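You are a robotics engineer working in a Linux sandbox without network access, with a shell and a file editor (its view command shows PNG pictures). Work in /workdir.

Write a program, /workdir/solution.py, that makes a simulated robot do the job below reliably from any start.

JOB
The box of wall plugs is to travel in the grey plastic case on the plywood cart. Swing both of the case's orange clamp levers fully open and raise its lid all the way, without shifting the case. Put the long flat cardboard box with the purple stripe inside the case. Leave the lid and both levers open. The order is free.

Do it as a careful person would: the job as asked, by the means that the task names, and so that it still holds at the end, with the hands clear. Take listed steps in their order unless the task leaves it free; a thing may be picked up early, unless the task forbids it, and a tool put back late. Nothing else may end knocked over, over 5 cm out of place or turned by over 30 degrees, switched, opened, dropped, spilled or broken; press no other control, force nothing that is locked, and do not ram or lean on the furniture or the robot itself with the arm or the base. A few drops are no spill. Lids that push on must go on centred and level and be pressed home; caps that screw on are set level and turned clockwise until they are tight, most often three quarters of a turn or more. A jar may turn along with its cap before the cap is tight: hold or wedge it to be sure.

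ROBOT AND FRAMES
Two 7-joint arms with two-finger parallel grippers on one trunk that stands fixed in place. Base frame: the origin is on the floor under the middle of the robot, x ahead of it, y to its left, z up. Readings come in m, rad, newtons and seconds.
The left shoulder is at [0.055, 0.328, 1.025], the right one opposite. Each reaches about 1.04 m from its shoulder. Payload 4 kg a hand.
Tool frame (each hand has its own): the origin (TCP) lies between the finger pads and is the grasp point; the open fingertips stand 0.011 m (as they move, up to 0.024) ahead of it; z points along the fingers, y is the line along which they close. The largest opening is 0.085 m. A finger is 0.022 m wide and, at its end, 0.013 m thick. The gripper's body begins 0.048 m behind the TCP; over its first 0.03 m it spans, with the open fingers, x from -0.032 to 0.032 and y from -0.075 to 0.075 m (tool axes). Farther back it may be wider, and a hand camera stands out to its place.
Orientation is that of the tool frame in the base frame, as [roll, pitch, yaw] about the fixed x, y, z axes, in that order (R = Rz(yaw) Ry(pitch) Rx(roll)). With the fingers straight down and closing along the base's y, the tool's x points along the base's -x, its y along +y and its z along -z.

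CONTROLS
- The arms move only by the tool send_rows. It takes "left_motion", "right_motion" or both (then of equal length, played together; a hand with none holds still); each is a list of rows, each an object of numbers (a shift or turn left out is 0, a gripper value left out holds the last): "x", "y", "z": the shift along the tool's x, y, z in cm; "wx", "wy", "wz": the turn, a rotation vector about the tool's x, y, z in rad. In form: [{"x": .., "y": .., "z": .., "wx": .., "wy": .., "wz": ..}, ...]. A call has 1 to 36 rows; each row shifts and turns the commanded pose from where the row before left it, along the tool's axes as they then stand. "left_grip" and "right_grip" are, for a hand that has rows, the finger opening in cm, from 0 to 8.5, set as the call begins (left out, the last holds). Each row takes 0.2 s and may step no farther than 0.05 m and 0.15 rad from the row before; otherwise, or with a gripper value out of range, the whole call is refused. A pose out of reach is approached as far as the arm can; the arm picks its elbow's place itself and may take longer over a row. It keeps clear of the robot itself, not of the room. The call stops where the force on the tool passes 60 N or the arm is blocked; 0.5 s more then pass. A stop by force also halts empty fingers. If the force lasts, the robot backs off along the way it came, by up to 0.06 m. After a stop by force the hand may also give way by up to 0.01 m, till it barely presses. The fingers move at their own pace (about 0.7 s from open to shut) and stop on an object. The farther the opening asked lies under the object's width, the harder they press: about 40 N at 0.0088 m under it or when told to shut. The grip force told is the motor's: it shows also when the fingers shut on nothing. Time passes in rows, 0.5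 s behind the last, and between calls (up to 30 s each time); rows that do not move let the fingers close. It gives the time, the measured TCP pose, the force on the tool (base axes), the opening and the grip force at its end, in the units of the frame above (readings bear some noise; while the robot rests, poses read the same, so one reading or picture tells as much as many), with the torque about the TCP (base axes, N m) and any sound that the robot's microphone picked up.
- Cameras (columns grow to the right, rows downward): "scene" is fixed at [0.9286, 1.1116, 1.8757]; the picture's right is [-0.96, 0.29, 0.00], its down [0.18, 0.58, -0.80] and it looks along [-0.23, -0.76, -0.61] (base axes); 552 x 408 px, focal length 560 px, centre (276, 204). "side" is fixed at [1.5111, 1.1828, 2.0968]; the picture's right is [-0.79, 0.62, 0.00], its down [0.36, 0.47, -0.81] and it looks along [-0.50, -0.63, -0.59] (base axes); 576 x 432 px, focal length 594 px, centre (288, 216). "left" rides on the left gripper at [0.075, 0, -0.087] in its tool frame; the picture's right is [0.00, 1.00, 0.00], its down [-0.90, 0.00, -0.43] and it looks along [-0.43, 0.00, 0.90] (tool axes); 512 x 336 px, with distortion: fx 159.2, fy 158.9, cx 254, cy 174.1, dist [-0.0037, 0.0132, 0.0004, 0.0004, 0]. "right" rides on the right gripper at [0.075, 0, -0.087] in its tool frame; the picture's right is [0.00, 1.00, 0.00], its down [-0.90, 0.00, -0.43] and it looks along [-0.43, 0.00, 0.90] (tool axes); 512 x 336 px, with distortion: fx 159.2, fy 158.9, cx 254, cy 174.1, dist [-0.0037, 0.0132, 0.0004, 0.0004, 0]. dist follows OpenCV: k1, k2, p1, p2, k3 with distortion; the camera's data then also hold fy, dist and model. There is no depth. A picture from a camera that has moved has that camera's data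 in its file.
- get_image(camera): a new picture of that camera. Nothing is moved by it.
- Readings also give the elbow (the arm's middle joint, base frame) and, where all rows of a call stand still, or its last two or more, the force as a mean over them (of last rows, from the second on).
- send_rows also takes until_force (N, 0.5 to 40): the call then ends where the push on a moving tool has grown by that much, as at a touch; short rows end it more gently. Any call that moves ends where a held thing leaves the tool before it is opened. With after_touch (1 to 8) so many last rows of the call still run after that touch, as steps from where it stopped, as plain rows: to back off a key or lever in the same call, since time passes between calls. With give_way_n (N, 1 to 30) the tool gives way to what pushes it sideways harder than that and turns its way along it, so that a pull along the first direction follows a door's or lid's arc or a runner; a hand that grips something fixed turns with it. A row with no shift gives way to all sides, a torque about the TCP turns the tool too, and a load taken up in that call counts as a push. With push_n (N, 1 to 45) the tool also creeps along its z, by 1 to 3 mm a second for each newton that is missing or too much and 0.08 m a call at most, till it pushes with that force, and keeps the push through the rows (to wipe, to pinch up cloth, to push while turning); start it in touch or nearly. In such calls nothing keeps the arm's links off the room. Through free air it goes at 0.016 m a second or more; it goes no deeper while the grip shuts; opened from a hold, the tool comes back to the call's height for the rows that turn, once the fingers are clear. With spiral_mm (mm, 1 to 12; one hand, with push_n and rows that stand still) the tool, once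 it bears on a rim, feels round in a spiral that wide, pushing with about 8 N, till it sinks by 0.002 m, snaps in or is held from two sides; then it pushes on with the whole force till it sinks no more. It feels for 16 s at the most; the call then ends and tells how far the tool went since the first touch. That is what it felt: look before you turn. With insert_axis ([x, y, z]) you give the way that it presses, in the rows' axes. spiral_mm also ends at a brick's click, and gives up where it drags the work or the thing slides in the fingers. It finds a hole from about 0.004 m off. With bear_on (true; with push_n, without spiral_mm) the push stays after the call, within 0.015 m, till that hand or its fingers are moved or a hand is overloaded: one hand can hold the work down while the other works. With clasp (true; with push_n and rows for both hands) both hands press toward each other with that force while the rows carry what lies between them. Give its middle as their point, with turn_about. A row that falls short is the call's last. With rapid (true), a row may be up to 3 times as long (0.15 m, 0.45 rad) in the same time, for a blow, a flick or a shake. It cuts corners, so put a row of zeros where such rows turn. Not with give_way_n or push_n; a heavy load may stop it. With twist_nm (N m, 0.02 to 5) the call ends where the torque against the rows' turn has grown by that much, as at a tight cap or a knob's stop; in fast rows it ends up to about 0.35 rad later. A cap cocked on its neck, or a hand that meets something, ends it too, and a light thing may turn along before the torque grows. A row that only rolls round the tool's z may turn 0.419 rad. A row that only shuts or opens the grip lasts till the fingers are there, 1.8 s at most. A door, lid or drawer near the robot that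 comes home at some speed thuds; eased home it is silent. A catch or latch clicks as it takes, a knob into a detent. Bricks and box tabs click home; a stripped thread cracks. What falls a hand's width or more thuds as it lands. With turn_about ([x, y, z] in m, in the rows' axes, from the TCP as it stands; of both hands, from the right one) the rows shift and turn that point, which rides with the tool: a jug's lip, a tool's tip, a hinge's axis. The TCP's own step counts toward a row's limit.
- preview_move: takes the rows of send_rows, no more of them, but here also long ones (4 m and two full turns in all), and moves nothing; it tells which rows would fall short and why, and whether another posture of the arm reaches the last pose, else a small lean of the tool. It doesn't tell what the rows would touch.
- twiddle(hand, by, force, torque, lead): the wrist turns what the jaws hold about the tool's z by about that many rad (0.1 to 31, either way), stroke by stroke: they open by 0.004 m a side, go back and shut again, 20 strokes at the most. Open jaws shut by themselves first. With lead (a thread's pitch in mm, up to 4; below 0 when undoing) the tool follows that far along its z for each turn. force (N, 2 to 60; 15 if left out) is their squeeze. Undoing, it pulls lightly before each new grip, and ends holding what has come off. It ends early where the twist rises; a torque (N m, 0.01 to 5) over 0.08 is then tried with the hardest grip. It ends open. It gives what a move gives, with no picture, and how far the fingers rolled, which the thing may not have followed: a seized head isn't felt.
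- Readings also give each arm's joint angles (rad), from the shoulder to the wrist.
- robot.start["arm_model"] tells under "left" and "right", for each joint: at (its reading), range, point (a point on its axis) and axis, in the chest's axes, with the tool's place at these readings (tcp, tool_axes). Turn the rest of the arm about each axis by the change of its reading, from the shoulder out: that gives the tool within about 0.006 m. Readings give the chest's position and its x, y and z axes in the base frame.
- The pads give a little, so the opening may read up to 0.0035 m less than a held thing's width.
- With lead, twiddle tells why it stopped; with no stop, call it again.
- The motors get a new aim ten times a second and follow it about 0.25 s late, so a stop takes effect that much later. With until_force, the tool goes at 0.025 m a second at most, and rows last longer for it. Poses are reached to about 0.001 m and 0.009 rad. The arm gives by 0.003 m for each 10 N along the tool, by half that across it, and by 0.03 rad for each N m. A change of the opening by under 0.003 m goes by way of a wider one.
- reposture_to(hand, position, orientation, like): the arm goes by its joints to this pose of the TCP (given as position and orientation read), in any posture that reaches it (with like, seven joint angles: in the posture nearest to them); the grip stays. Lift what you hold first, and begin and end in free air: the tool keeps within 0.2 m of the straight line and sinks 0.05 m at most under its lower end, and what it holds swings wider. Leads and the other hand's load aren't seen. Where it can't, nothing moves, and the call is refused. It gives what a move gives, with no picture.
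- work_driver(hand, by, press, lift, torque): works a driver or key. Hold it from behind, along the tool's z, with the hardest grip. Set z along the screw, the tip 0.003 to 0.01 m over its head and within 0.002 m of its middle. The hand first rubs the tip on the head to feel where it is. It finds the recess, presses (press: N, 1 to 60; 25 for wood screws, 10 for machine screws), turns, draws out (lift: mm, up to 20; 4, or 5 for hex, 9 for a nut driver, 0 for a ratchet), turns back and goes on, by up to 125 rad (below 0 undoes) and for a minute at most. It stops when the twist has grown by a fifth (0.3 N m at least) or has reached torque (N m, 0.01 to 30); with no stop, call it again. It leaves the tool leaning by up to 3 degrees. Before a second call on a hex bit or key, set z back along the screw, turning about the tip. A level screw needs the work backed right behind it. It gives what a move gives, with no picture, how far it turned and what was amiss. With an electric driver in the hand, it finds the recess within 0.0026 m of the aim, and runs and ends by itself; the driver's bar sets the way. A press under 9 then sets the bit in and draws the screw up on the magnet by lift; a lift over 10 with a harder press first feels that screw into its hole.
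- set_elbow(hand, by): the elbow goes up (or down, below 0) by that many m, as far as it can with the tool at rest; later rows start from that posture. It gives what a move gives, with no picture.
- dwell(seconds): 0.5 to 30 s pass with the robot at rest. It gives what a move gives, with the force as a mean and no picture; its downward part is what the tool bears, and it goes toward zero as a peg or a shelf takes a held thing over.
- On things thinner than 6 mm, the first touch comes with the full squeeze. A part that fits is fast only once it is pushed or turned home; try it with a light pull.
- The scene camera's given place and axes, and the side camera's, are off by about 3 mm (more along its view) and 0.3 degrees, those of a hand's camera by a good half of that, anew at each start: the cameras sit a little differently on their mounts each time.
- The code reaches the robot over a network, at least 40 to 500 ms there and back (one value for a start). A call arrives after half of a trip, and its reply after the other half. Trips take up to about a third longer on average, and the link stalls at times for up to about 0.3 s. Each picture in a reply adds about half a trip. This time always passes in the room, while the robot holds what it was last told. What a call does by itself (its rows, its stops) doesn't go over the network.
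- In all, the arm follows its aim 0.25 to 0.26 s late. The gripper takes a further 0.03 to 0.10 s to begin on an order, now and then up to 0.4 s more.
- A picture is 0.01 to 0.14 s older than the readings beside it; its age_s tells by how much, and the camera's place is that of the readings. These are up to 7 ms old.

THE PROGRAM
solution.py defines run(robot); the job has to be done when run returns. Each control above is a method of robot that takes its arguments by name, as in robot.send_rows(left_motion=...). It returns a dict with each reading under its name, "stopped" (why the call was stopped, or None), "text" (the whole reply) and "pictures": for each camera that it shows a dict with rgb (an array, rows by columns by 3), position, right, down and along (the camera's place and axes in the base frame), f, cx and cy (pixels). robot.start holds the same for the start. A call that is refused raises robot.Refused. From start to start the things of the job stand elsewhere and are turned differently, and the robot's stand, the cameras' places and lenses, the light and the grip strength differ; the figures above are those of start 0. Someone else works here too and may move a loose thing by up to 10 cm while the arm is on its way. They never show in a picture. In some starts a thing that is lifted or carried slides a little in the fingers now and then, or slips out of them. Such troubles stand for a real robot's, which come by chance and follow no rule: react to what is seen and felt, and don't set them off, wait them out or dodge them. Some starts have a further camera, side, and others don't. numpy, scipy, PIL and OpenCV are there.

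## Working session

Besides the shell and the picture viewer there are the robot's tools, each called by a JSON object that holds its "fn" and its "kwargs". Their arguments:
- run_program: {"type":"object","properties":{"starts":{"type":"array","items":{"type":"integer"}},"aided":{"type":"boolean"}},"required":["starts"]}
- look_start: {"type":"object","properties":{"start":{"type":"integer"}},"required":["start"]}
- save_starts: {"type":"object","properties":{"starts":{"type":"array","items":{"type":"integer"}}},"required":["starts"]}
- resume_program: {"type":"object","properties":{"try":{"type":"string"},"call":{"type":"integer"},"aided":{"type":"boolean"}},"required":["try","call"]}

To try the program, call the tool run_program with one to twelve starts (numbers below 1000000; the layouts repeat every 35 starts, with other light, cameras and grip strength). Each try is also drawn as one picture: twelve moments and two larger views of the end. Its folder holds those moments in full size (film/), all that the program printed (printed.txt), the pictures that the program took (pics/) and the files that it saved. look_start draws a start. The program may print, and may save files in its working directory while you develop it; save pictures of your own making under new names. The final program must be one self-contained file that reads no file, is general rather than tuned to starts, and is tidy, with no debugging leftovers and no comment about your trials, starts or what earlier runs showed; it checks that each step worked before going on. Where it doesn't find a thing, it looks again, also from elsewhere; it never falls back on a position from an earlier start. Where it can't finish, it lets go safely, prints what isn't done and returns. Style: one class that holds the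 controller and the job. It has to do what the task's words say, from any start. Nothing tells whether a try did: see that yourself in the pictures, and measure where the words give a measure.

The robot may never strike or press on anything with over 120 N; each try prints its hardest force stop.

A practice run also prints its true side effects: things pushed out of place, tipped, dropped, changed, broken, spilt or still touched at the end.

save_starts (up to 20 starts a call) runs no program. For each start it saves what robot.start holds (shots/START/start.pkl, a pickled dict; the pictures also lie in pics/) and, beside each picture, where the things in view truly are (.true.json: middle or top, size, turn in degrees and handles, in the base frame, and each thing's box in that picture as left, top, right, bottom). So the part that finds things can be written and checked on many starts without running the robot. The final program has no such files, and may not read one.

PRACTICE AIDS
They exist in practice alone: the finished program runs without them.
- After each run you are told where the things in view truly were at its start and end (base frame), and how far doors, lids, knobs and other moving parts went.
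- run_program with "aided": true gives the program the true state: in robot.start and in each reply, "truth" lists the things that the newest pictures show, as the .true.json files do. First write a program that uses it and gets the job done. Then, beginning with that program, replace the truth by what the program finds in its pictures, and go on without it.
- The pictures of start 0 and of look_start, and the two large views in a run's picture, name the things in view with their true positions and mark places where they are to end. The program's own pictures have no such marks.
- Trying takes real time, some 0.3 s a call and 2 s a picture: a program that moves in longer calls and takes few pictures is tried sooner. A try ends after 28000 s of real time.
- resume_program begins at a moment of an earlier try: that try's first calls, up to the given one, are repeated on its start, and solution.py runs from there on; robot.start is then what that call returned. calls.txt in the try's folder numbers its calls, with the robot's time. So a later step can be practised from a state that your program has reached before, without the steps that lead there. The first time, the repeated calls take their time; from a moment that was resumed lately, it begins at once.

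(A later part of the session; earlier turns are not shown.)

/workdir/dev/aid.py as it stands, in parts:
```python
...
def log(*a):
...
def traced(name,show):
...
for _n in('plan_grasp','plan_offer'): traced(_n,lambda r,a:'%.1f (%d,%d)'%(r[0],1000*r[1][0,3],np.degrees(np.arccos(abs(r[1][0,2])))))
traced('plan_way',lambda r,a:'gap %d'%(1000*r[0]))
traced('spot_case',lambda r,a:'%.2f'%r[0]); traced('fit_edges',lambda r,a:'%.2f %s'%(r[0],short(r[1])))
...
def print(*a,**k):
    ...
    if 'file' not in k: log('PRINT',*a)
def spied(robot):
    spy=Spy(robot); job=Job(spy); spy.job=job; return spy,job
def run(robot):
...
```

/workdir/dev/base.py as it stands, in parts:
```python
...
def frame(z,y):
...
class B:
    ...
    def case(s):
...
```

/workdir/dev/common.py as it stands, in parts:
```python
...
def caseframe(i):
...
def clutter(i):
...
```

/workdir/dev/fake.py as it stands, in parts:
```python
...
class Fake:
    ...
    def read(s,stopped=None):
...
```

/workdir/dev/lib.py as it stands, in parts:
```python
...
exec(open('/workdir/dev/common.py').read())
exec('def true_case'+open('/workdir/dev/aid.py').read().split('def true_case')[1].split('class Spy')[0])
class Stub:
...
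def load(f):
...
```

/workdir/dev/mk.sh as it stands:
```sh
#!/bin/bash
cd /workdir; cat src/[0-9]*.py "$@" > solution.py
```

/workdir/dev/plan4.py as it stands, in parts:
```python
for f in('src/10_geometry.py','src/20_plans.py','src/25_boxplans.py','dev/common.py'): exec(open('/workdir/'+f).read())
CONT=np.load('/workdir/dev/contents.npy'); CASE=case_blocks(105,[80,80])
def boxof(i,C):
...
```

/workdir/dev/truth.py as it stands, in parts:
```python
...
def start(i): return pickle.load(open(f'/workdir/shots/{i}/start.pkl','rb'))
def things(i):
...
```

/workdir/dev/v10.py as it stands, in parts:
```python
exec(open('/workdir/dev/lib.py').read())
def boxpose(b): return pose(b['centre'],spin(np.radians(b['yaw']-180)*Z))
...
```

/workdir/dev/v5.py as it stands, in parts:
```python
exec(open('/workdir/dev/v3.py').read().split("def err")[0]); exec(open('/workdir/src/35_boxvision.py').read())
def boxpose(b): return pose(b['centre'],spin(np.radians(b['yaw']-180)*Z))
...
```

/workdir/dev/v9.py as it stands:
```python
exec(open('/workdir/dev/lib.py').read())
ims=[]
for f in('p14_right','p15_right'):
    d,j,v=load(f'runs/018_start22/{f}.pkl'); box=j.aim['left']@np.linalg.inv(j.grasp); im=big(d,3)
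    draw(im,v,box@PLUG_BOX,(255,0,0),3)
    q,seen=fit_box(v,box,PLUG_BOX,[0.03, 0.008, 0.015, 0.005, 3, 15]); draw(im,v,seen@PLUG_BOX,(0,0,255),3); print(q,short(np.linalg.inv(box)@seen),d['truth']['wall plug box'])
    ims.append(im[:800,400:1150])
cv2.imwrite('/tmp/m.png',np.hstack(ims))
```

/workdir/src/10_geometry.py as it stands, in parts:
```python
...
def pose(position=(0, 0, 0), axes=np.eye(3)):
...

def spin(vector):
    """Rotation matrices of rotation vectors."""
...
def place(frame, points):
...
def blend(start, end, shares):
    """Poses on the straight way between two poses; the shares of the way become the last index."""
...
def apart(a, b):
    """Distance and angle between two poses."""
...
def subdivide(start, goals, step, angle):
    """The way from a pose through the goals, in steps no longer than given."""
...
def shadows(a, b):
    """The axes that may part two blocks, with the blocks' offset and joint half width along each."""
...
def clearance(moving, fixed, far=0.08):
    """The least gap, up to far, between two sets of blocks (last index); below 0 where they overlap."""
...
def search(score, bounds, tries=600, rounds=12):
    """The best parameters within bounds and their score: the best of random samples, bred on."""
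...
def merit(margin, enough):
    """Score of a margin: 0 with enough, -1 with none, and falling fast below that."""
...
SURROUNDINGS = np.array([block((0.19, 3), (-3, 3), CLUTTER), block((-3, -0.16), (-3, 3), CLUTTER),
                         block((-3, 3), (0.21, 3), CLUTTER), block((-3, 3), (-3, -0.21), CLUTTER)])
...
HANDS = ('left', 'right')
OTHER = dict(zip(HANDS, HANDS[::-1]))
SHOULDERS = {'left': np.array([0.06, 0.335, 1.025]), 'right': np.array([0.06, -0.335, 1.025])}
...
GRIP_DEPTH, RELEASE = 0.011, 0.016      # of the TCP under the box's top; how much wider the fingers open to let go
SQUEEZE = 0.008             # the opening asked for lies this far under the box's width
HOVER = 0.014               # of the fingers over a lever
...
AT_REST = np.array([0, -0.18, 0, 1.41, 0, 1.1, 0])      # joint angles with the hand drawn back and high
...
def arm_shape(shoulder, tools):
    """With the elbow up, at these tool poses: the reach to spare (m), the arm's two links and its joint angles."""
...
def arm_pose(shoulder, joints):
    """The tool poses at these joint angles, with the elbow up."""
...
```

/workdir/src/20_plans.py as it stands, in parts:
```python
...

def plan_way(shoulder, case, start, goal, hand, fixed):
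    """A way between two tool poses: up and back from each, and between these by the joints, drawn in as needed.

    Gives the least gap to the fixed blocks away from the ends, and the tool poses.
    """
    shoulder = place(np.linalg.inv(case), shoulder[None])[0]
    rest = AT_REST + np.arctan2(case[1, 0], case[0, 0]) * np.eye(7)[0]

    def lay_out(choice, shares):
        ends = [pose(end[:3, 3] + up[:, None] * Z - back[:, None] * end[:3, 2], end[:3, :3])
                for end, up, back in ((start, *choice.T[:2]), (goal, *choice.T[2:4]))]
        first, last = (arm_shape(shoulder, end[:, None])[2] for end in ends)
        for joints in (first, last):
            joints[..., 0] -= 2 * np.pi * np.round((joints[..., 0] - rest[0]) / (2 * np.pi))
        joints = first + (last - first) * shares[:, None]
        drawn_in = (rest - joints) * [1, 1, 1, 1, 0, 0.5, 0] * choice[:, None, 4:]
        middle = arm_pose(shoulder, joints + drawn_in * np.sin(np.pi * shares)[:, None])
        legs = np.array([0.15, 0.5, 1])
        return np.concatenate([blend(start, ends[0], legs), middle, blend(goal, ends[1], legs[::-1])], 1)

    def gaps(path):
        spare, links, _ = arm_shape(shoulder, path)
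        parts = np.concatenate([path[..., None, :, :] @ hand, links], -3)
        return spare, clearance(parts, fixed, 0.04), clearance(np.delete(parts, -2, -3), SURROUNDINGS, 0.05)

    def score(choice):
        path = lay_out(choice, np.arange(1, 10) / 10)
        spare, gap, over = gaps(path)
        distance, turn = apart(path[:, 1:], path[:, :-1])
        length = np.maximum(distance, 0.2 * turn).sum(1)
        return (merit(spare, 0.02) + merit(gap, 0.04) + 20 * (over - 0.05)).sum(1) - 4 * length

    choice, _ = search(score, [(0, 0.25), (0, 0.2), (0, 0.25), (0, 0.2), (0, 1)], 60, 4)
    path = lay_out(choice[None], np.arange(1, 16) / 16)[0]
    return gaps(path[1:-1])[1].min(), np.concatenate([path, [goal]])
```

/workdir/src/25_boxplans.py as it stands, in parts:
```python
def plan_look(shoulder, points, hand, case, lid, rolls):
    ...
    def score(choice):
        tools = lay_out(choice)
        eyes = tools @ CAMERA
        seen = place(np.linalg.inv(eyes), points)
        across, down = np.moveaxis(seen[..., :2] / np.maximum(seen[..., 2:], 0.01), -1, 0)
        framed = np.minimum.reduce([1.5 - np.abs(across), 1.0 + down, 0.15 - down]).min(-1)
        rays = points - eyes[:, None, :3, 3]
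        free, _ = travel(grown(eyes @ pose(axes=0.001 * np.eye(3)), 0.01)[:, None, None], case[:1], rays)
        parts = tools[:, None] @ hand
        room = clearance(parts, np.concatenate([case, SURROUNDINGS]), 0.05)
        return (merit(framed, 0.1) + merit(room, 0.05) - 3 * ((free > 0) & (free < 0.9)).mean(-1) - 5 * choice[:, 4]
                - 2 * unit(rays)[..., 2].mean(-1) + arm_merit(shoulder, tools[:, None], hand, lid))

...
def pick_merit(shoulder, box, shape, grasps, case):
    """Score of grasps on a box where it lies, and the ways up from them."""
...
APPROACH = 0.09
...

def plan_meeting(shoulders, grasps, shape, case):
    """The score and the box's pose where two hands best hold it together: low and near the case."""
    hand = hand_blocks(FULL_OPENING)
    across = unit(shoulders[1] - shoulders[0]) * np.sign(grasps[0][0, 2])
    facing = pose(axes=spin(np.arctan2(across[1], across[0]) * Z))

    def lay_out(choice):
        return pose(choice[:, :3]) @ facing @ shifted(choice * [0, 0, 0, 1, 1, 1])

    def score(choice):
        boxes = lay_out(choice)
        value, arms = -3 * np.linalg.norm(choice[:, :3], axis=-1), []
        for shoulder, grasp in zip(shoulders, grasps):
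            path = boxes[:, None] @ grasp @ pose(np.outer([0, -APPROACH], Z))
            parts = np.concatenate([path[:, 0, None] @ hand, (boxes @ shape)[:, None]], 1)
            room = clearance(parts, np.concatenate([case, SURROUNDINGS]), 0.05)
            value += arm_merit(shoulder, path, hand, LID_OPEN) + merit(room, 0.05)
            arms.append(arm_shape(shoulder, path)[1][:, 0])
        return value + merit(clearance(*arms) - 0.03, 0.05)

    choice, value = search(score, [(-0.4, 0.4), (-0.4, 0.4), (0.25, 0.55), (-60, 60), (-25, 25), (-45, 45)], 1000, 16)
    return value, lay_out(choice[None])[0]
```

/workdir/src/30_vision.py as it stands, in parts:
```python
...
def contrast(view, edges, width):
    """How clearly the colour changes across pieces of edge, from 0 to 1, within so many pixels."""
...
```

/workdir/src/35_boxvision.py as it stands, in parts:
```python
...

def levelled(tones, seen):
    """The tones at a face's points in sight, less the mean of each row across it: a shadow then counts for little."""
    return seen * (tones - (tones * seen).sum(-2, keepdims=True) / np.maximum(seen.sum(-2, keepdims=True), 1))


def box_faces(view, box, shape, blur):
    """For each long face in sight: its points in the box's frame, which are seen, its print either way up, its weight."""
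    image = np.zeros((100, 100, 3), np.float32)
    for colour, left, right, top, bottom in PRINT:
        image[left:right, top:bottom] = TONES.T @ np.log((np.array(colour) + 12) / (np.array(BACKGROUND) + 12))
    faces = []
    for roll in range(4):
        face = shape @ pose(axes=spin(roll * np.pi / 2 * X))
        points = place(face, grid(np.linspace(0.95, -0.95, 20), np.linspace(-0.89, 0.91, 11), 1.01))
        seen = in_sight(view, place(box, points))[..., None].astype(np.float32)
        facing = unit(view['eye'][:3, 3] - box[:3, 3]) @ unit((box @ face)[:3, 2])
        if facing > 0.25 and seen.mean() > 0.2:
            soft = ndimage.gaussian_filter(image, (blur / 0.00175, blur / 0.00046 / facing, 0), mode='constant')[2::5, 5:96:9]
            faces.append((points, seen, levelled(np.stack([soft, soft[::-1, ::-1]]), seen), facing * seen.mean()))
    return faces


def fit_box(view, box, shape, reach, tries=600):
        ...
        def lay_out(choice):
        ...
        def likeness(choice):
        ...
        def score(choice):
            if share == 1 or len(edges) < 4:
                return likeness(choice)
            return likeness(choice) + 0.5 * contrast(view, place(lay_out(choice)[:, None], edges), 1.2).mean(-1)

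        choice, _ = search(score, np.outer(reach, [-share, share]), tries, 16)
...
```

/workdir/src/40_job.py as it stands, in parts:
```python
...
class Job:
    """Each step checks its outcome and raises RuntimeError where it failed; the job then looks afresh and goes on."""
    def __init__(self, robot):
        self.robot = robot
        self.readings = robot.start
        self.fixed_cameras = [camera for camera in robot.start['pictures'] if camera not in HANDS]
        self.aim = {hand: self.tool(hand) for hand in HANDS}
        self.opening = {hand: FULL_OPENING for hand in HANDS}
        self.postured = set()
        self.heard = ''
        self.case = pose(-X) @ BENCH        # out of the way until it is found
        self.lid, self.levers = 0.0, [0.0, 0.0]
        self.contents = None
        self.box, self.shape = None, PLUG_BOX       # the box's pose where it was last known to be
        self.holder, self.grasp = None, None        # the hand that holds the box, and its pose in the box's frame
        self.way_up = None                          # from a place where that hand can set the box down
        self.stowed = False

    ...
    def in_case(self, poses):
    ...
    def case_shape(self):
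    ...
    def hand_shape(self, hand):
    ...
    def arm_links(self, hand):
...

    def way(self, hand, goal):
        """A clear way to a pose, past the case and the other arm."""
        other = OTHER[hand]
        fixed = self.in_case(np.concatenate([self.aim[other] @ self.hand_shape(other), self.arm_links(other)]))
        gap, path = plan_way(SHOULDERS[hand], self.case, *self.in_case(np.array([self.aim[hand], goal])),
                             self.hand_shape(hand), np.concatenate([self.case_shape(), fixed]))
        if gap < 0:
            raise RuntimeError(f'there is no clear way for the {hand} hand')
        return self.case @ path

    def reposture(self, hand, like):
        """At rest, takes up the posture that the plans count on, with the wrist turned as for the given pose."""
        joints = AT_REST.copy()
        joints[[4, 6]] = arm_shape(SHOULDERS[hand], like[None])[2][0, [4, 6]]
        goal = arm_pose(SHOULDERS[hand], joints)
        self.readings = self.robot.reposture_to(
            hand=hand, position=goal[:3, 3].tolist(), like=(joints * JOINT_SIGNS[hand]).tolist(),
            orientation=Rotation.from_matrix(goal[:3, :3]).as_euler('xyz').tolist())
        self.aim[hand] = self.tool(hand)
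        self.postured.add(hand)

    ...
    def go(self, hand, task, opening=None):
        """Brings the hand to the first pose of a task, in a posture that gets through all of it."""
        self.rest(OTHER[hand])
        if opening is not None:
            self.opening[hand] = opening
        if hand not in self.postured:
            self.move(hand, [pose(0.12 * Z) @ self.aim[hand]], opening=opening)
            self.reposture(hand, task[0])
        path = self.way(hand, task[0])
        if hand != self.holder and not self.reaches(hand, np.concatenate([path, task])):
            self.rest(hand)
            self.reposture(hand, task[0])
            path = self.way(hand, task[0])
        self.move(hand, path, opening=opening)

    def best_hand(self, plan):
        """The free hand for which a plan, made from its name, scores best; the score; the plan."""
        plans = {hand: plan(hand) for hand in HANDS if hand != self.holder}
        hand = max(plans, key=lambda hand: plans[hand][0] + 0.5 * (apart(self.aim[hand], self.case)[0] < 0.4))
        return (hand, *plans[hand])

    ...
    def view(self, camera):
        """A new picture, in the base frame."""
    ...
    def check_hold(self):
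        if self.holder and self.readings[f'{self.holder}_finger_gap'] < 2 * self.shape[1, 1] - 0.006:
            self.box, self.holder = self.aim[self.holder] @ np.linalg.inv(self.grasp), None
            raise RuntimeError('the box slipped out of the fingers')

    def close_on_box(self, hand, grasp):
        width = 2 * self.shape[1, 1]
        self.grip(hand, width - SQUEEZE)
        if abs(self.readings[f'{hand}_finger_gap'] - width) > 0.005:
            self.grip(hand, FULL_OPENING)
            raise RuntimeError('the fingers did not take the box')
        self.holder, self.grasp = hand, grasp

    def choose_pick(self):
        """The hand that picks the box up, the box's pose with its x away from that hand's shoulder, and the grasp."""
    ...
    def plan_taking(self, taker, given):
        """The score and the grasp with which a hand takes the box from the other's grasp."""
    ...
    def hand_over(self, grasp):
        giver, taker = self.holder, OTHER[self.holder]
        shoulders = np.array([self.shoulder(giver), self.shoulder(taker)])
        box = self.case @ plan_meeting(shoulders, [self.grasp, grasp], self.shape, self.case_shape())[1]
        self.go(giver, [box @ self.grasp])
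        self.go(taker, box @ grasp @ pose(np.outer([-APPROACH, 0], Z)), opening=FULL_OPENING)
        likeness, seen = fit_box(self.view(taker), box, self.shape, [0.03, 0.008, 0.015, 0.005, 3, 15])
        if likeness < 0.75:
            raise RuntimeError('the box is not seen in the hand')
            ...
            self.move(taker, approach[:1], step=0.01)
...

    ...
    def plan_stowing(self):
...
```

View /tmp/m.png

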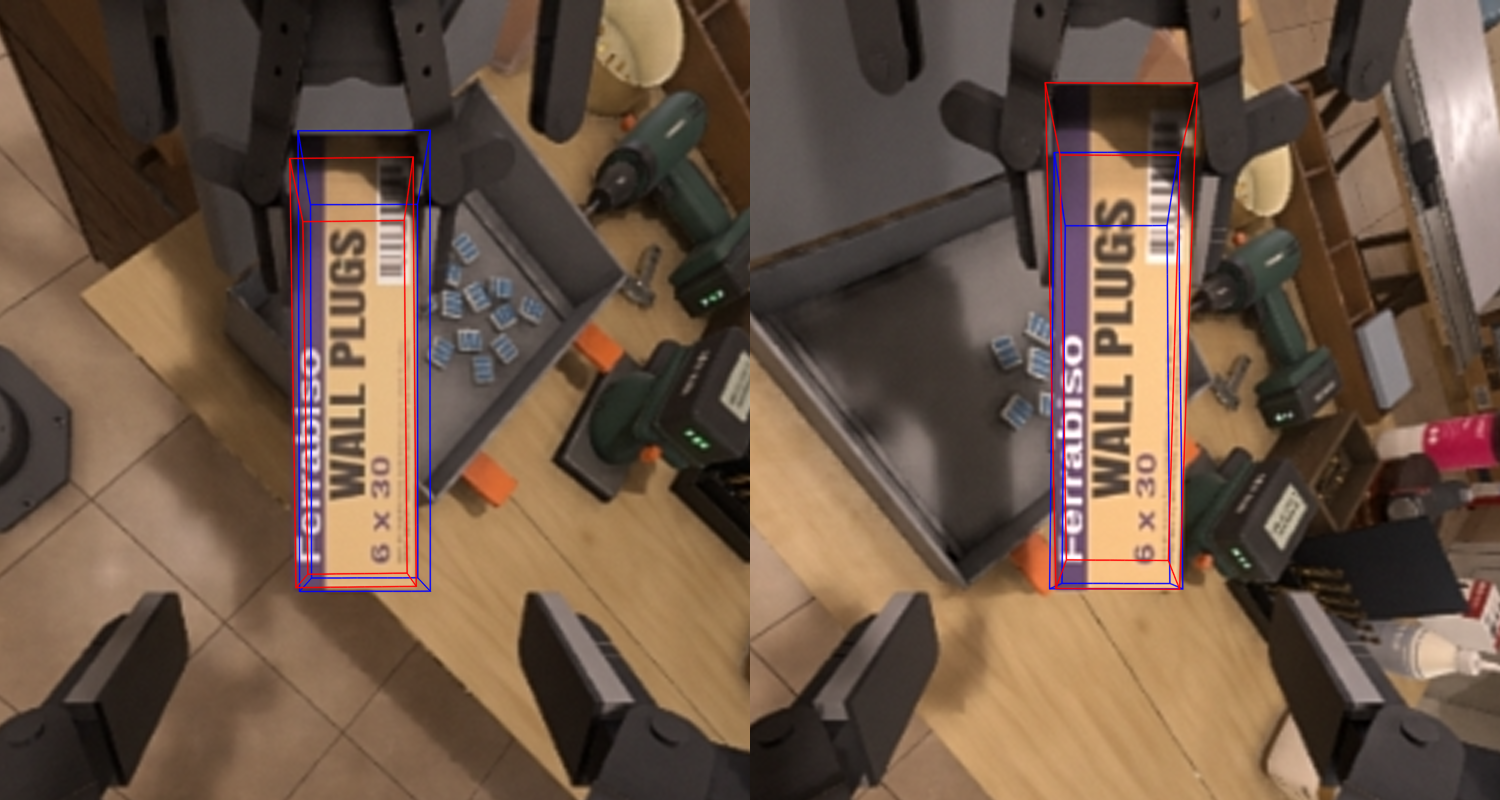

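```bash
cd /workdir && python - <<'E'
s=open('src/35_boxvision.py').read()
a=s.index('def levelled'); b=s.index('def box_faces')
s=s[:a]+'''def levelled(tones, seen):
    """The tones at a face's points in sight, less their mean. Brightness is levelled row by row, against shadows."""
    sums, counts = (tones * seen).sum(-2, keepdims=True), seen.sum(-2, keepdims=True)
    return seen * (tones - np.where(X, sums / np.maximum(counts, 1), sums.sum(-3, keepdims=True) / counts.sum()))


'''+s[b:]
s=s.replace("""            if share == 1 or len(edges) < 4:
                return likeness(choice)
            return likeness(choice) + 0.5 * contrast(view, place(lay_out(choice)[:, None], edges), 1.2).mean(-1)
""","""            if len(edges) < 4:
                return likeness(choice)
            moved = place(lay_out(choice)[:, None], edges)
            return likeness(choice) + 0.5 * contrast(view, moved, max(1.2, 0.6 * blur / pixel)).mean(-1)
""")
open('src/35_boxvision.py','w').write(s)
E
python dev/v9.py
(python dev/v10.py $(seq 0 2 34) > /tmp/a.txt &  python dev/v10.py $(seq 1 2 34) > /tmp/b.txt; wait); sort -n /tmp/a.txt /tmp/b.txt
```

```text
0.9213353395462036 [-0.7 -4.1 -8.7|-0.0 6.1 0.1] {'name': 'wall plug box', 'centre': [0.622, -0.201, 1.174], 'size': [0.175, 0.05, 0.042], 'yaw': 91.0, 'tilt': 19, 'foot_top_z': [1.137, 1.21]}
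0.9309660196304322 [-1.5 1.1 11.3|-0.0 16.1 -0.3] {'name': 'wall plug box', 'centre': [0.737, -0.12, 1.194], 'size': [0.175, 0.05, 0.042], 'yaw': 104.0, 'tilt': 35, 'foot_top_z': [1.151, 1.237]}
 0 | 0.93 [  3.9 -12.3  -3.9   0.1] flat 4s | 0.88 [-10.3  -8.9  -7.1   0.5] flat 4s
 1 | 0.93 [  0.1  14.6 -13.2  -0.0] flat 4s | 0.89 [-13.0  24.8 -15.0   0.6] flat 4s
 2 | 0.90 [ -5.0  10.6  -7.1  -0.7] flat 4s | 0.96 [  1.2  -0.6  -4.3   0.0] flat 3s
 3 | 0.91 [  7.6   4.6 -11.8   0.3] flat 3s | 0.94 [ -3.8   0.9  -3.7   0.9] flat 5s
 4 | 0.92 [  9.0  15.3  -9.3   1.1] flat 5s | 0.93 [ -2.9   1.0  -1.5   0.5] flat 5s
 5 | 0.85 [ -3.1  -5.4  -2.2   0.4] flat 4s | 0.95 [ -6.4   1.3  -2.7   0.3] flat 4s
 6 | 0.79 [ -3.6  -3.2 -12.4   0.1] flat 5s | 0.91 [  3.5  -2.4   0.2  -0.4] flat 4s
 7 | 0.94 [  1.2   9.0  -7.1   0.1] flat 4s | 0.93 [  1.3  -0.5  -7.0  -0.2] flat 3s
 8 | 0.94 [ -7.1  -3.1   2.4   0.3] flat 4s | 0.94 [ -2.5  -1.8  -0.0   0.1] flat 3s
 9 | 0.83 [  1.2  -6.6 -16.9   0.2] flat 4s | 0.95 [ -1.2   7.8  -6.5   0.2] flat 5s
10 | 0.90 [  4.4   0.7   1.6  -0.0] flat 5s | 0.94 [  5.9  -5.1  -2.9   0.1] flat 5s
11 | 0.93 [ -3.9  -7.0  -4.3  -0.0] flat 5s | 0.88 [ -4.0   8.3  -1.2  -1.0] flat 4s
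12 | 0.94 [ -7.6  10.4 -15.4   0.4] flat 5s | 0.96 [ -4.9  -1.7  -7.2  -0.0] flat 4s
13 | 0.93 [ -3.7   9.6  -8.7   0.3] flat 5s | 0.95 [ -4.1  13.9 -15.7   0.4] flat 4s
14 | 0.88 [ -8.4  17.3 -13.8   0.4] flat 5s | 0.95 [ -7.7  16.4 -15.0   0.1] flat 5s
15 | 0.91 [  8.8  11.8  -3.3   0.6] flat 5s | 0.94 [  3.6  10.1  -1.3   0.7] flat 5s
16 | 0.91 [ -2.9  -2.4 -19.1   0.7] flat 4s | 0.83 [ -3.2  -4.7  -6.3   0.4] flat 4s
17 | 0.94 [ -1.1   1.8  -4.8   0.4] flat 5s | 0.89 [  5.6  12.2  -8.2   1.3] flat 5s
18 | 0.90 [  9.7  -3.2   1.8   0.9] flat 5s | 0.94 [-17.0  23.0 -13.5   0.8] flat 5s
19 | 0.82 [  8.2  -4.1 -11.0   0.5] flat 5s | 0.89 [-10.9  23.3 -15.7  -0.2] flat 5s
20 | 0.91 [  0.1  -1.0   2.0  -0.5] flat 5s | 0.95 [ -2.8   1.5  -4.9   0.4] flat 3s
21 | 0.91 [ 12.8  13.1   0.5   0.9] flat 5s | 0.91 [  9.9   9.6  -4.9   0.6] flat 5s
22 | 0.91 [  1.6  12.1  -8.9   1.2] flat 4s | 0.96 [  1.9   1.6   1.1   0.4] flat 3s
23 | 0.90 [  7.6  15.1 -14.9  -0.1] flat 4s | 0.92 [  3.1  10.4  -5.0  -0.2] flat 5s
24 | 0.91 [ -2.7  -7.4  -3.7   0.3] flat 4s | 0.85 [ -7.1  -2.4  -8.9   0.2] flat 4s
25 | 0.95 [ -5.5  -4.5 -18.8  -0.2] flat 4s | 0.87 [ -7.2   5.2   3.5   0.5] flat 5s
26 | 0.90 [  1.1   8.5  -1.0   0.6] flat 4s | 0.95 [ -3.0   5.1 -10.8   0.4] flat 5s
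27 | 0.97 [  4.4  -3.4   5.2  -0.1] flat 3s | 0.87 [  2.3   1.2   1.5  -0.2] flat 5s
28 | 0.95 [ -6.8  17.8 -14.4   0.8] flat 4s | 0.85 [ -4.5  -7.6 -15.3   0.1] flat 4s
29 | 0.95 [ -3.9   9.9  -9.5   0.3] flat 4s | 0.95 [ -5.1  12.2 -19.3   0.1] flat 5s
30 | 0.95 [ -0.7  -4.2  -5.2   0.1] flat 4s | 0.91 [-14.3   0.3 -16.5   0.7] flat 3s
31 | 0.95 [  6.6  -8.7 -20.7  -0.1] flat 3s | 0.92 [  0.7   8.1  -1.0   0.0] flat 5s
32 | 0.89 [  9.6  -1.9  -6.2   0.0] flat 5s | 0.91 [ -2.9   2.6  -3.2   0.4] flat 4s
33 | 0.84 [  2.7  -3.0 -11.0   0.4] flat 5s | 0.95 [ -3.8  -5.6  -8.0   0.4] flat 3s
34 | 0.91 [  1.8  -1.6   3.3  -0.4] flat 4s | 0.92 [ -0.6  -3.8   4.3  -0.0] flat 4s
```

```bash
cd /workdir && python - <<'E'
s=open('src/20_plans.py').read()
a=s.index('def plan_way')
s=s[:a]+'''def plan_way(shoulder, case, start, goal, hand, fixed):
    """A way between two tool poses: up and back from each, and between these by the joints, bent as needed.

    Gives the least gap to the fixed blocks, and the tool poses.
    """
    shoulder = place(np.linalg.inv(case), shoulder[None])[0]
    rest = AT_REST + np.arctan2(case[1, 0], case[0, 0]) * np.eye(7)[0]
    legs = np.array([0.2, 0.55, 1])

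    def lay_out(choice, count):
        ends = [pose(end[:3, 3] + up[:, None] * Z - back[:, None] * end[:3, 2], end[:3, :3])
                for end, up, back in ((start, *choice.T[:2]), (goal, *choice.T[2:4]))]
        first, last = (arm_shape(shoulder, end[:, None])[2] for end in ends)
        for joints in (first, last):
            joints[..., 0] -= 2 * np.pi * np.round((joints[..., 0] - rest[0]) / (2 * np.pi))
        shares = np.arange(1, count)[:, None] / count
        joints = first + (last - first) * shares
        bend = (rest - joints) * [1, 1, 1, 1, 0, 0.5, 0] * choice[:, None, 4:5] + choice[:, None, 5:]
        middle = arm_pose(shoulder, joints + bend * np.sin(np.pi * shares))
        return np.concatenate([blend(start, ends[0], legs), middle, blend(goal, ends[1], legs[::-1])], 1)

    def gaps(path):
        spare, links, _ = arm_shape(shoulder, path)
        parts = np.concatenate([path[..., None, :, :] @ hand, links], -3)
        return spare, clearance(parts, fixed, 0.04), clearance(np.delete(parts, -2, -3), SURROUNDINGS, 0.05)

    def score(choice):
        path = lay_out(choice, 12)
        spare, gap, over = gaps(path)
        distance, turn = apart(path[:, 1:], path[:, :-1])
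        length = np.maximum(distance, 0.2 * turn).sum(1)
        return (merit(spare, 0.02) + 3 * merit(gap, 0.04) + 20 * (over - 0.05)).sum(1) - 4 * length

    spare, wanted, _ = gaps(np.array([[start], [goal]]))
    for freedom, tries, rounds in ((0, 60, 4), (0.3, 400, 12), (0.7, 1000, 24)):
        bounds = [(0, 0.25), (0, 0.2)] * 2 + [(0, 1), *np.outer([1, 1, 0, 1, 1.5, 1.5, 1.5], [-freedom, freedom])]
        path = np.concatenate([lay_out(search(score, bounds, tries, rounds)[0][None], 12)[0], [goal]])
        reach, gap, _ = gaps(subdivide(path[0], path[1:], 0.02, 0.1))
        if gap.min() > min(0.025, wanted.min() - 0.002) and reach.min() > min(0, spare.min() - 0.002):
            break
    return gap.min(), path
'''
open('src/20_plans.py','w').write(s)
E
cat > dev/plan6.py <<'E'
exec(open('/workdir/dev/lib.py').read())
CONT=np.load('/workdir/dev/contents.npy')
class R:
    def __init__(s,i): s.start=start(i)
_pw=plan_way
def plan_way(*a):
    global G
    t=time.time(); r=_pw(*a); G=r[0],time.time()-t; return r
def way(j,i,h,goal):
    try: p=j.way(h,goal)
    except RuntimeError: return 'FAIL %d'%(1000*G[0])
    d=subdivide(j.aim[h],p,0.045,0.14); sp,l,_=arm_shape(SHOULDERS[h],d); B=np.concatenate([d[:,None]@j.hand_shape(h),l],1); j.aim[h]=goal
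    return 'gap %2d real %2d sp %2d rows %d %.1fs'%(1000*G[0],1000*clearance(B[:,:,None,None],clutter(i)[:,None]).min(),1000*sp.min(),len(d),G[1])
for i in map(int,sys.argv[1:]):
    j=Job(R(i)); j.case=caseframe(i); j.lid=105; j.levers=[80,80]; j.contents=CONT; b=things(i)['wall plug box']; j.box=pose(b['centre'],spin(np.radians(b['yaw'])*Z))
    for h in HANDS: j.aim[h]=arm_pose(SHOULDERS[h],AT_REST)
    h,box,g=j.choose_pick(); up=j.case@pick_merit(j.shoulder(h),box,j.shape,g[None],j.case_shape())[1][0]
    out='%2d %4d '%(i,np.degrees(np.arctan2(j.case[1,0],j.case[0,0])))+way(j,i,h,up[-1]); j.holder,j.grasp=h,g
    v,w=j.plan_stowing(); out+=' | %.1f '%v
    if v<-2:
        v2,g2=j.plan_taking('right',g)
        if v2>v+1:
            B=j.case@plan_meeting(np.array([j.shoulder(h) for h in HANDS]),[g,g2],j.shape,j.case_shape())[1]
            out+='HAND '+way(j,i,'left',B@g)+' / '+way(j,i,'right',B@g2@pose(-APPROACH*Z)); j.aim['right']=B@g2; j.aim['left']=B@g@pose(-APPROACH*Z); j.holder,j.grasp='right',g2; j.opening['right']=0.05
            out+=' / '+way(j,i,'left',arm_pose(SHOULDERS['left'],AT_REST)); v,w=j.plan_stowing(); out+=' | %.1f '%v
    j.opening[j.holder]=0.05
    print(out+way(j,i,j.holder,j.case@w[-1]),flush=True)
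E
(timeout 560 python dev/plan6.py $(seq 0 2 34) > /tmp/a.txt 2>&1 &  timeout 560 python dev/plan6.py $(seq 1 2 34) > /tmp/b.txt 2>&1; wait); sort -k2,2n /tmp/a.txt /tmp/b.txt
```

```text
 7 -143 gap 40 real 62 sp 10 rows 23 0.6s | -0.5 gap 30 real 36 sp  9 rows 30 0.6s
14 -139 gap 40 real 75 sp 15 rows 23 0.7s | -0.2 gap 30 real 36 sp 16 rows 28 4.1s
 4 -137 gap 40 real 73 sp 12 rows 18 0.9s | -0.2 gap 27 real 36 sp  7 rows 34 0.7s
31 -136 gap 40 real 57 sp 58 rows 21 0.7s | -4.0 HAND gap 39 real 41 sp 20 rows 26 0.7s / gap 40 real 80 sp 19 rows 28 0.7s / gap 40 real 80 sp 60 rows 23 0.8s | -0.1 gap 30 real 80 sp 47 rows 19 1.0s
21 -135 gap 40 real 62 sp 13 rows 23 0.8s | -0.8 gap 28 real 36 sp 20 rows 24 4.3s
29 -135 gap 40 real 75 sp 19 rows 24 0.8s | -0.4 gap 30 real 36 sp 11 rows 31 4.6s
 3 -134 gap 40 real 74 sp 17 rows 19 0.7s | -0.2 gap 30 real 36 sp 16 rows 28 3.7s
15 -134 gap 40 real 70 sp 13 rows 19 0.8s | -0.3 gap 30 real 37 sp 13 rows 29 4.1s
19 -134 gap 40 real 75 sp 12 rows 22 0.8s | -0.2 gap 32 real 37 sp 13 rows 33 4.4s
23 -133 gap 40 real 57 sp 35 rows 22 0.7s | -9.7 HAND gap 39 real 40 sp 25 rows 26 0.8s / gap 40 real 80 sp 21 rows 32 0.8s / gap 40 real 80 sp 84 rows 24 0.9s | -0.1 gap 30 real 80 sp 29 rows 20 0.9s
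18 -132 gap 40 real 74 sp 17 rows 21 0.9s | -0.8 gap 30 real 36 sp 18 rows 30 4.1s
 1 -124 gap 40 real 79 sp 19 rows 22 0.8s | -0.2 gap 21 real 36 sp 18 rows 30 3.9s
13  -51 gap 40 real 57 sp 110 rows 20 0.6s | -6.6 HAND gap 38 real 39 sp 31 rows 27 0.7s / gap 40 real 80 sp 36 rows 25 0.7s / gap 39 real 79 sp 33 rows 21 0.7s | -0.3 gap 29 real 80 sp 32 rows 20 0.7s
26  -49 gap 40 real 57 sp 103 rows 20 0.8s | -27.8 HAND gap 39 real 49 sp 36 rows 30 0.8s / gap 40 real 80 sp 46 rows 21 0.6s / gap 37 real 79 sp 49 rows 25 0.7s | -0.2 gap 19 real 80 sp 19 rows 20 0.7s
28  -48 gap 40 real 57 sp 40 rows 22 0.8s | -30.9 HAND gap  6 real 39 sp 17 rows 31 0.9s / gap 40 real 80 sp 19 rows 29 0.8s / gap 39 real 80 sp 53 rows 24 0.8s | -0.3 gap 30 real 80 sp 27 rows 21 0.8s
17  -46 gap 40 real 57 sp 56 rows 21 0.7s | -32.0 HAND gap 35 real 39 sp 26 rows 27 0.9s / gap 40 real 80 sp 24 rows 30 0.8s / gap 39 real 79 sp 52 rows 22 0.7s | -0.2 gap 23 real 80 sp 25 rows 20 0.7s
12  -44 gap 40 real 57 sp 105 rows 21 0.9s | -13.3 HAND gap 39 real 47 sp 29 rows 25 1.1s / gap 40 real 80 sp 33 rows 18 1.0s / gap 39 real 79 sp 20 rows 23 1.0s | -0.2 gap 30 real 80 sp 45 rows 20 1.1s
25  -44 gap 40 real 57 sp 93 rows 20 0.8s | -32.1 HAND gap 39 real 38 sp 30 rows 35 0.9s / gap 40 real 80 sp 111 rows 19 0.8s / gap 40 real 80 sp 66 rows 30 0.8s | -0.3 gap 23 real 80 sp 21 rows 24 0.8s
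22  -42 gap 40 real 57 sp 73 rows 22 0.6s | -18.2 HAND gap 39 real 40 sp 38 rows 27 0.8s / gap 40 real 80 sp 45 rows 28 0.8s / gap 40 real 79 sp 25 rows 21 0.9s | -0.2 gap 29 real 80 sp 22 rows 19 0.9s
 2  -41 gap 40 real 57 sp 77 rows 18 0.9s | -30.4 HAND gap 37 real 36 sp 29 rows 29 0.8s / gap 40 real 80 sp 24 rows 29 0.6s / gap 40 real 79 sp 16 rows 23 0.8s | -0.2 gap 30 real 80 sp 53 rows 19 0.7s
 8  -41 gap 40 real 57 sp 62 rows 22 0.8s | -34.6 HAND gap 40 real 36 sp 30 rows 35 0.9s / gap 40 real 80 sp 137 rows 20 0.8s / gap 40 real 80 sp 34 rows 30 0.8s | -0.2 gap 27 real 80 sp 12 rows 27 1.0s
32   37 gap 40 real 60 sp 22 rows 21 0.8s | -1.9 gap 22 real 39 sp 20 rows 28 0.9s
27   41 gap 40 real 64 sp 73 rows 21 0.7s | -3.3 gap 21 real 41 sp 18 rows 29 0.9s
 5   42 gap 40 real 79 sp 20 rows 20 0.8s | -1.1 gap 23 real 36 sp 31 rows 28 0.6s
 9   43 gap 40 real 79 sp 24 rows 22 0.6s | -0.9 gap 27 real 36 sp 22 rows 26 0.9s
30   46 gap 40 real 79 sp 32 rows 22 0.8s | -0.9 gap 26 real 38 sp 23 rows 27 0.8s
16   48 gap 40 real 62 sp 29 rows 22 0.8s | -1.2 gap 22 real 36 sp 32 rows 26 0.8s
33  128 gap 40 real 70 sp 17 rows 22 0.8s | -1.0 gap 30 real 39 sp 13 rows 22 0.9s
10  134 gap 40 real 76 sp 18 rows 22 0.7s | -1.2 gap 30 real 36 sp 15 rows 25 0.9s
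24  134 gap 40 real 79 sp 22 rows 22 0.7s | -0.1 gap 30 real 42 sp 18 rows 28 0.9s
 0  135 gap 40 real 74 sp 23 rows 22 0.9s | -0.4 gap 30 real 41 sp 13 rows 25 0.8s
11  138 gap 40 real 60 sp 22 rows 24 0.7s | -1.6 gap 30 real 36 sp 14 rows 23 1.0s
20  138 gap 40 real 69 sp 14 rows 24 0.9s | -1.2 gap 30 real 41 sp 11 rows 28 0.9s
 6  141 gap 40 real 64 sp 20 rows 22 0.8s | -1.7 gap 30 real 41 sp 18 rows 27 0.9s
34  141 gap 40 real 75 sp 25 rows 20 0.8s | -0.5 gap 30 real 38 sp 20 rows 23 0.8s
```

```bash
cd /workdir && python - <<'E'
s=open('src/20_plans.py').read()
a=s.index('    spare, wanted, _ = gaps(')
s=s[:a]+'''    ends = np.array([[start], [goal]])
    spare, end_gaps, _ = gaps(ends)
    for freedom, tries, rounds in ((0, 60, 4), (0.3, 400, 12), (0.7, 1000, 24)):
        bounds = [(0, 0.25), (0, 0.2)] * 2 + [(0, 1), *np.outer([1, 1, 0, 1, 1.5, 1.5, 1.5], [-freedom, freedom])]
        path = np.concatenate([lay_out(search(score, bounds, tries, rounds)[0][None], 12)[0], [goal]])
        steps = subdivide(path[0], path[1:], 0.02, 0.1)
        reach, gap, _ = gaps(steps)
        lack = (np.minimum((end_gaps - 0.003 + 0.15 * apart(ends, steps)[0]).min(0), WAY_ROOM) - gap).max()
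        if lack < 0 and reach.min() > min(0, spare.min() - 0.002):
            break
    return lack, path
'''
s=s.replace("    Gives the least gap to the fixed blocks, and the tool poses.\n","    Gives by how much it lacks the room wanted beside the fixed blocks, and the tool poses.\n")
s=s.replace("def plan_way(","WAY_ROOM = 0.025\n\n\ndef plan_way(")
open('src/20_plans.py','w').write(s)
s=open('src/25_boxplans.py').read()
s=s.replace("def plan_meeting(shoulders, grasps, shape, case):","def plan_meeting(shoulders, grasps, shape, obstacles):")
s=s.replace("for shoulder, grasp in zip(shoulders, grasps):","for shoulder, grasp, fixed in zip(shoulders, grasps, obstacles):").replace("room = clearance(parts, np.concatenate([case, SURROUNDINGS]), 0.05)\n            value","room = clearance(parts, np.concatenate([fixed, SURROUNDINGS]), 0.05)\n            value")
open('src/25_boxplans.py','w').write(s)
s=open('src/40_job.py').read()
a=s.index('    def way(self'); b=s.index('    def reposture')
s=s[:a]+'''    def obstacles(self, hand):
        """The case and the other arm, in the case's frame."""
        other = OTHER[hand]
        arm = np.concatenate([self.aim[other] @ self.hand_shape(other), self.arm_links(other)])
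        return np.concatenate([self.case_shape(), self.in_case(arm)])

    def way(self, hand, goal):
        start, goal = self.in_case(np.array([self.aim[hand], goal]))
        lack, path = plan_way(SHOULDERS[hand], self.case, start, goal, self.hand_shape(hand), self.obstacles(hand))
        if lack > WAY_ROOM / 2:
            raise RuntimeError(f'there is no clear way for the {hand} hand')
        return self.case @ path

'''+s[b:]
s=s.replace("""        box = self.case @ plan_meeting(shoulders, [self.grasp, grasp], self.shape, self.case_shape())[1]
""","""        self.rest(taker)
        obstacles = self.obstacles(giver), self.case_shape()
        box = self.case @ plan_meeting(shoulders, [self.grasp, grasp], self.shape, obstacles)[1]
""")
s=s.replace("+ 0.5 * (apart(self.aim[hand], self.case)[0] < 0.4))","+ (hand == self.at_work))")
s=s.replace("        self.rest(OTHER[hand])\n        if opening","        self.rest(OTHER[hand])\n        self.at_work = hand\n        if opening")
s=s.replace("        self.postured = set()\n","        self.postured, self.at_work = set(), None\n")
s=s.replace("< 2 * self.shape[1, 1] - 0.006:","< 2 * self.shape[1, 1] - 0.008:").replace("- width) > 0.005:","- width) > 0.006:")
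open('src/40_job.py','w').write(s)
s=open('src/10_geometry.py').read()
s=s.replace("SQUEEZE = 0.008 ","SQUEEZE = 0.013 ")
open('src/10_geometry.py','w').write(s)
s=open('dev/aid.py').read()
s=s.replace("traced('plan_way',lambda r,a:'gap %d'%(1000*r[0]))","traced('plan_way',lambda r,a:'lack %d'%(1000*r[0]))")
s=s.replace("def spied(robot):","""class Dev(Job):
    def close_on_box(s,h,g):
        super().close_on_box(h,g); s.view(h)
    def go(s,h,*a,**k):
        super().go(h,*a,**k)
        if h==s.holder: s.view(h)
def spied(robot):""").replace("job=Job(spy)","job=Dev(spy)")
open('dev/aid.py','w').write(s)
E
cat > dev/lg.sh <<'E'
#!/bin/bash
# short log view
cut -c1-${W:-200} /workdir/runs/$1/log.txt | grep -v -e plan_way -e plan_look -e '^  pic' | sed -e 's/<[a-z_]*<[a-z_]* / /' -e 's/ stopped in row.*/ STOP/' -e 's/\[0\.[89][0-9]*, 0\.[34][0-9]*, 1\.026\] 175.0 0//'
E
chmod +x dev/lg.sh; dev/mk.sh dev/aid.py; python -c "exec(open('solution.py').read())"
```

```text
(no output)
```

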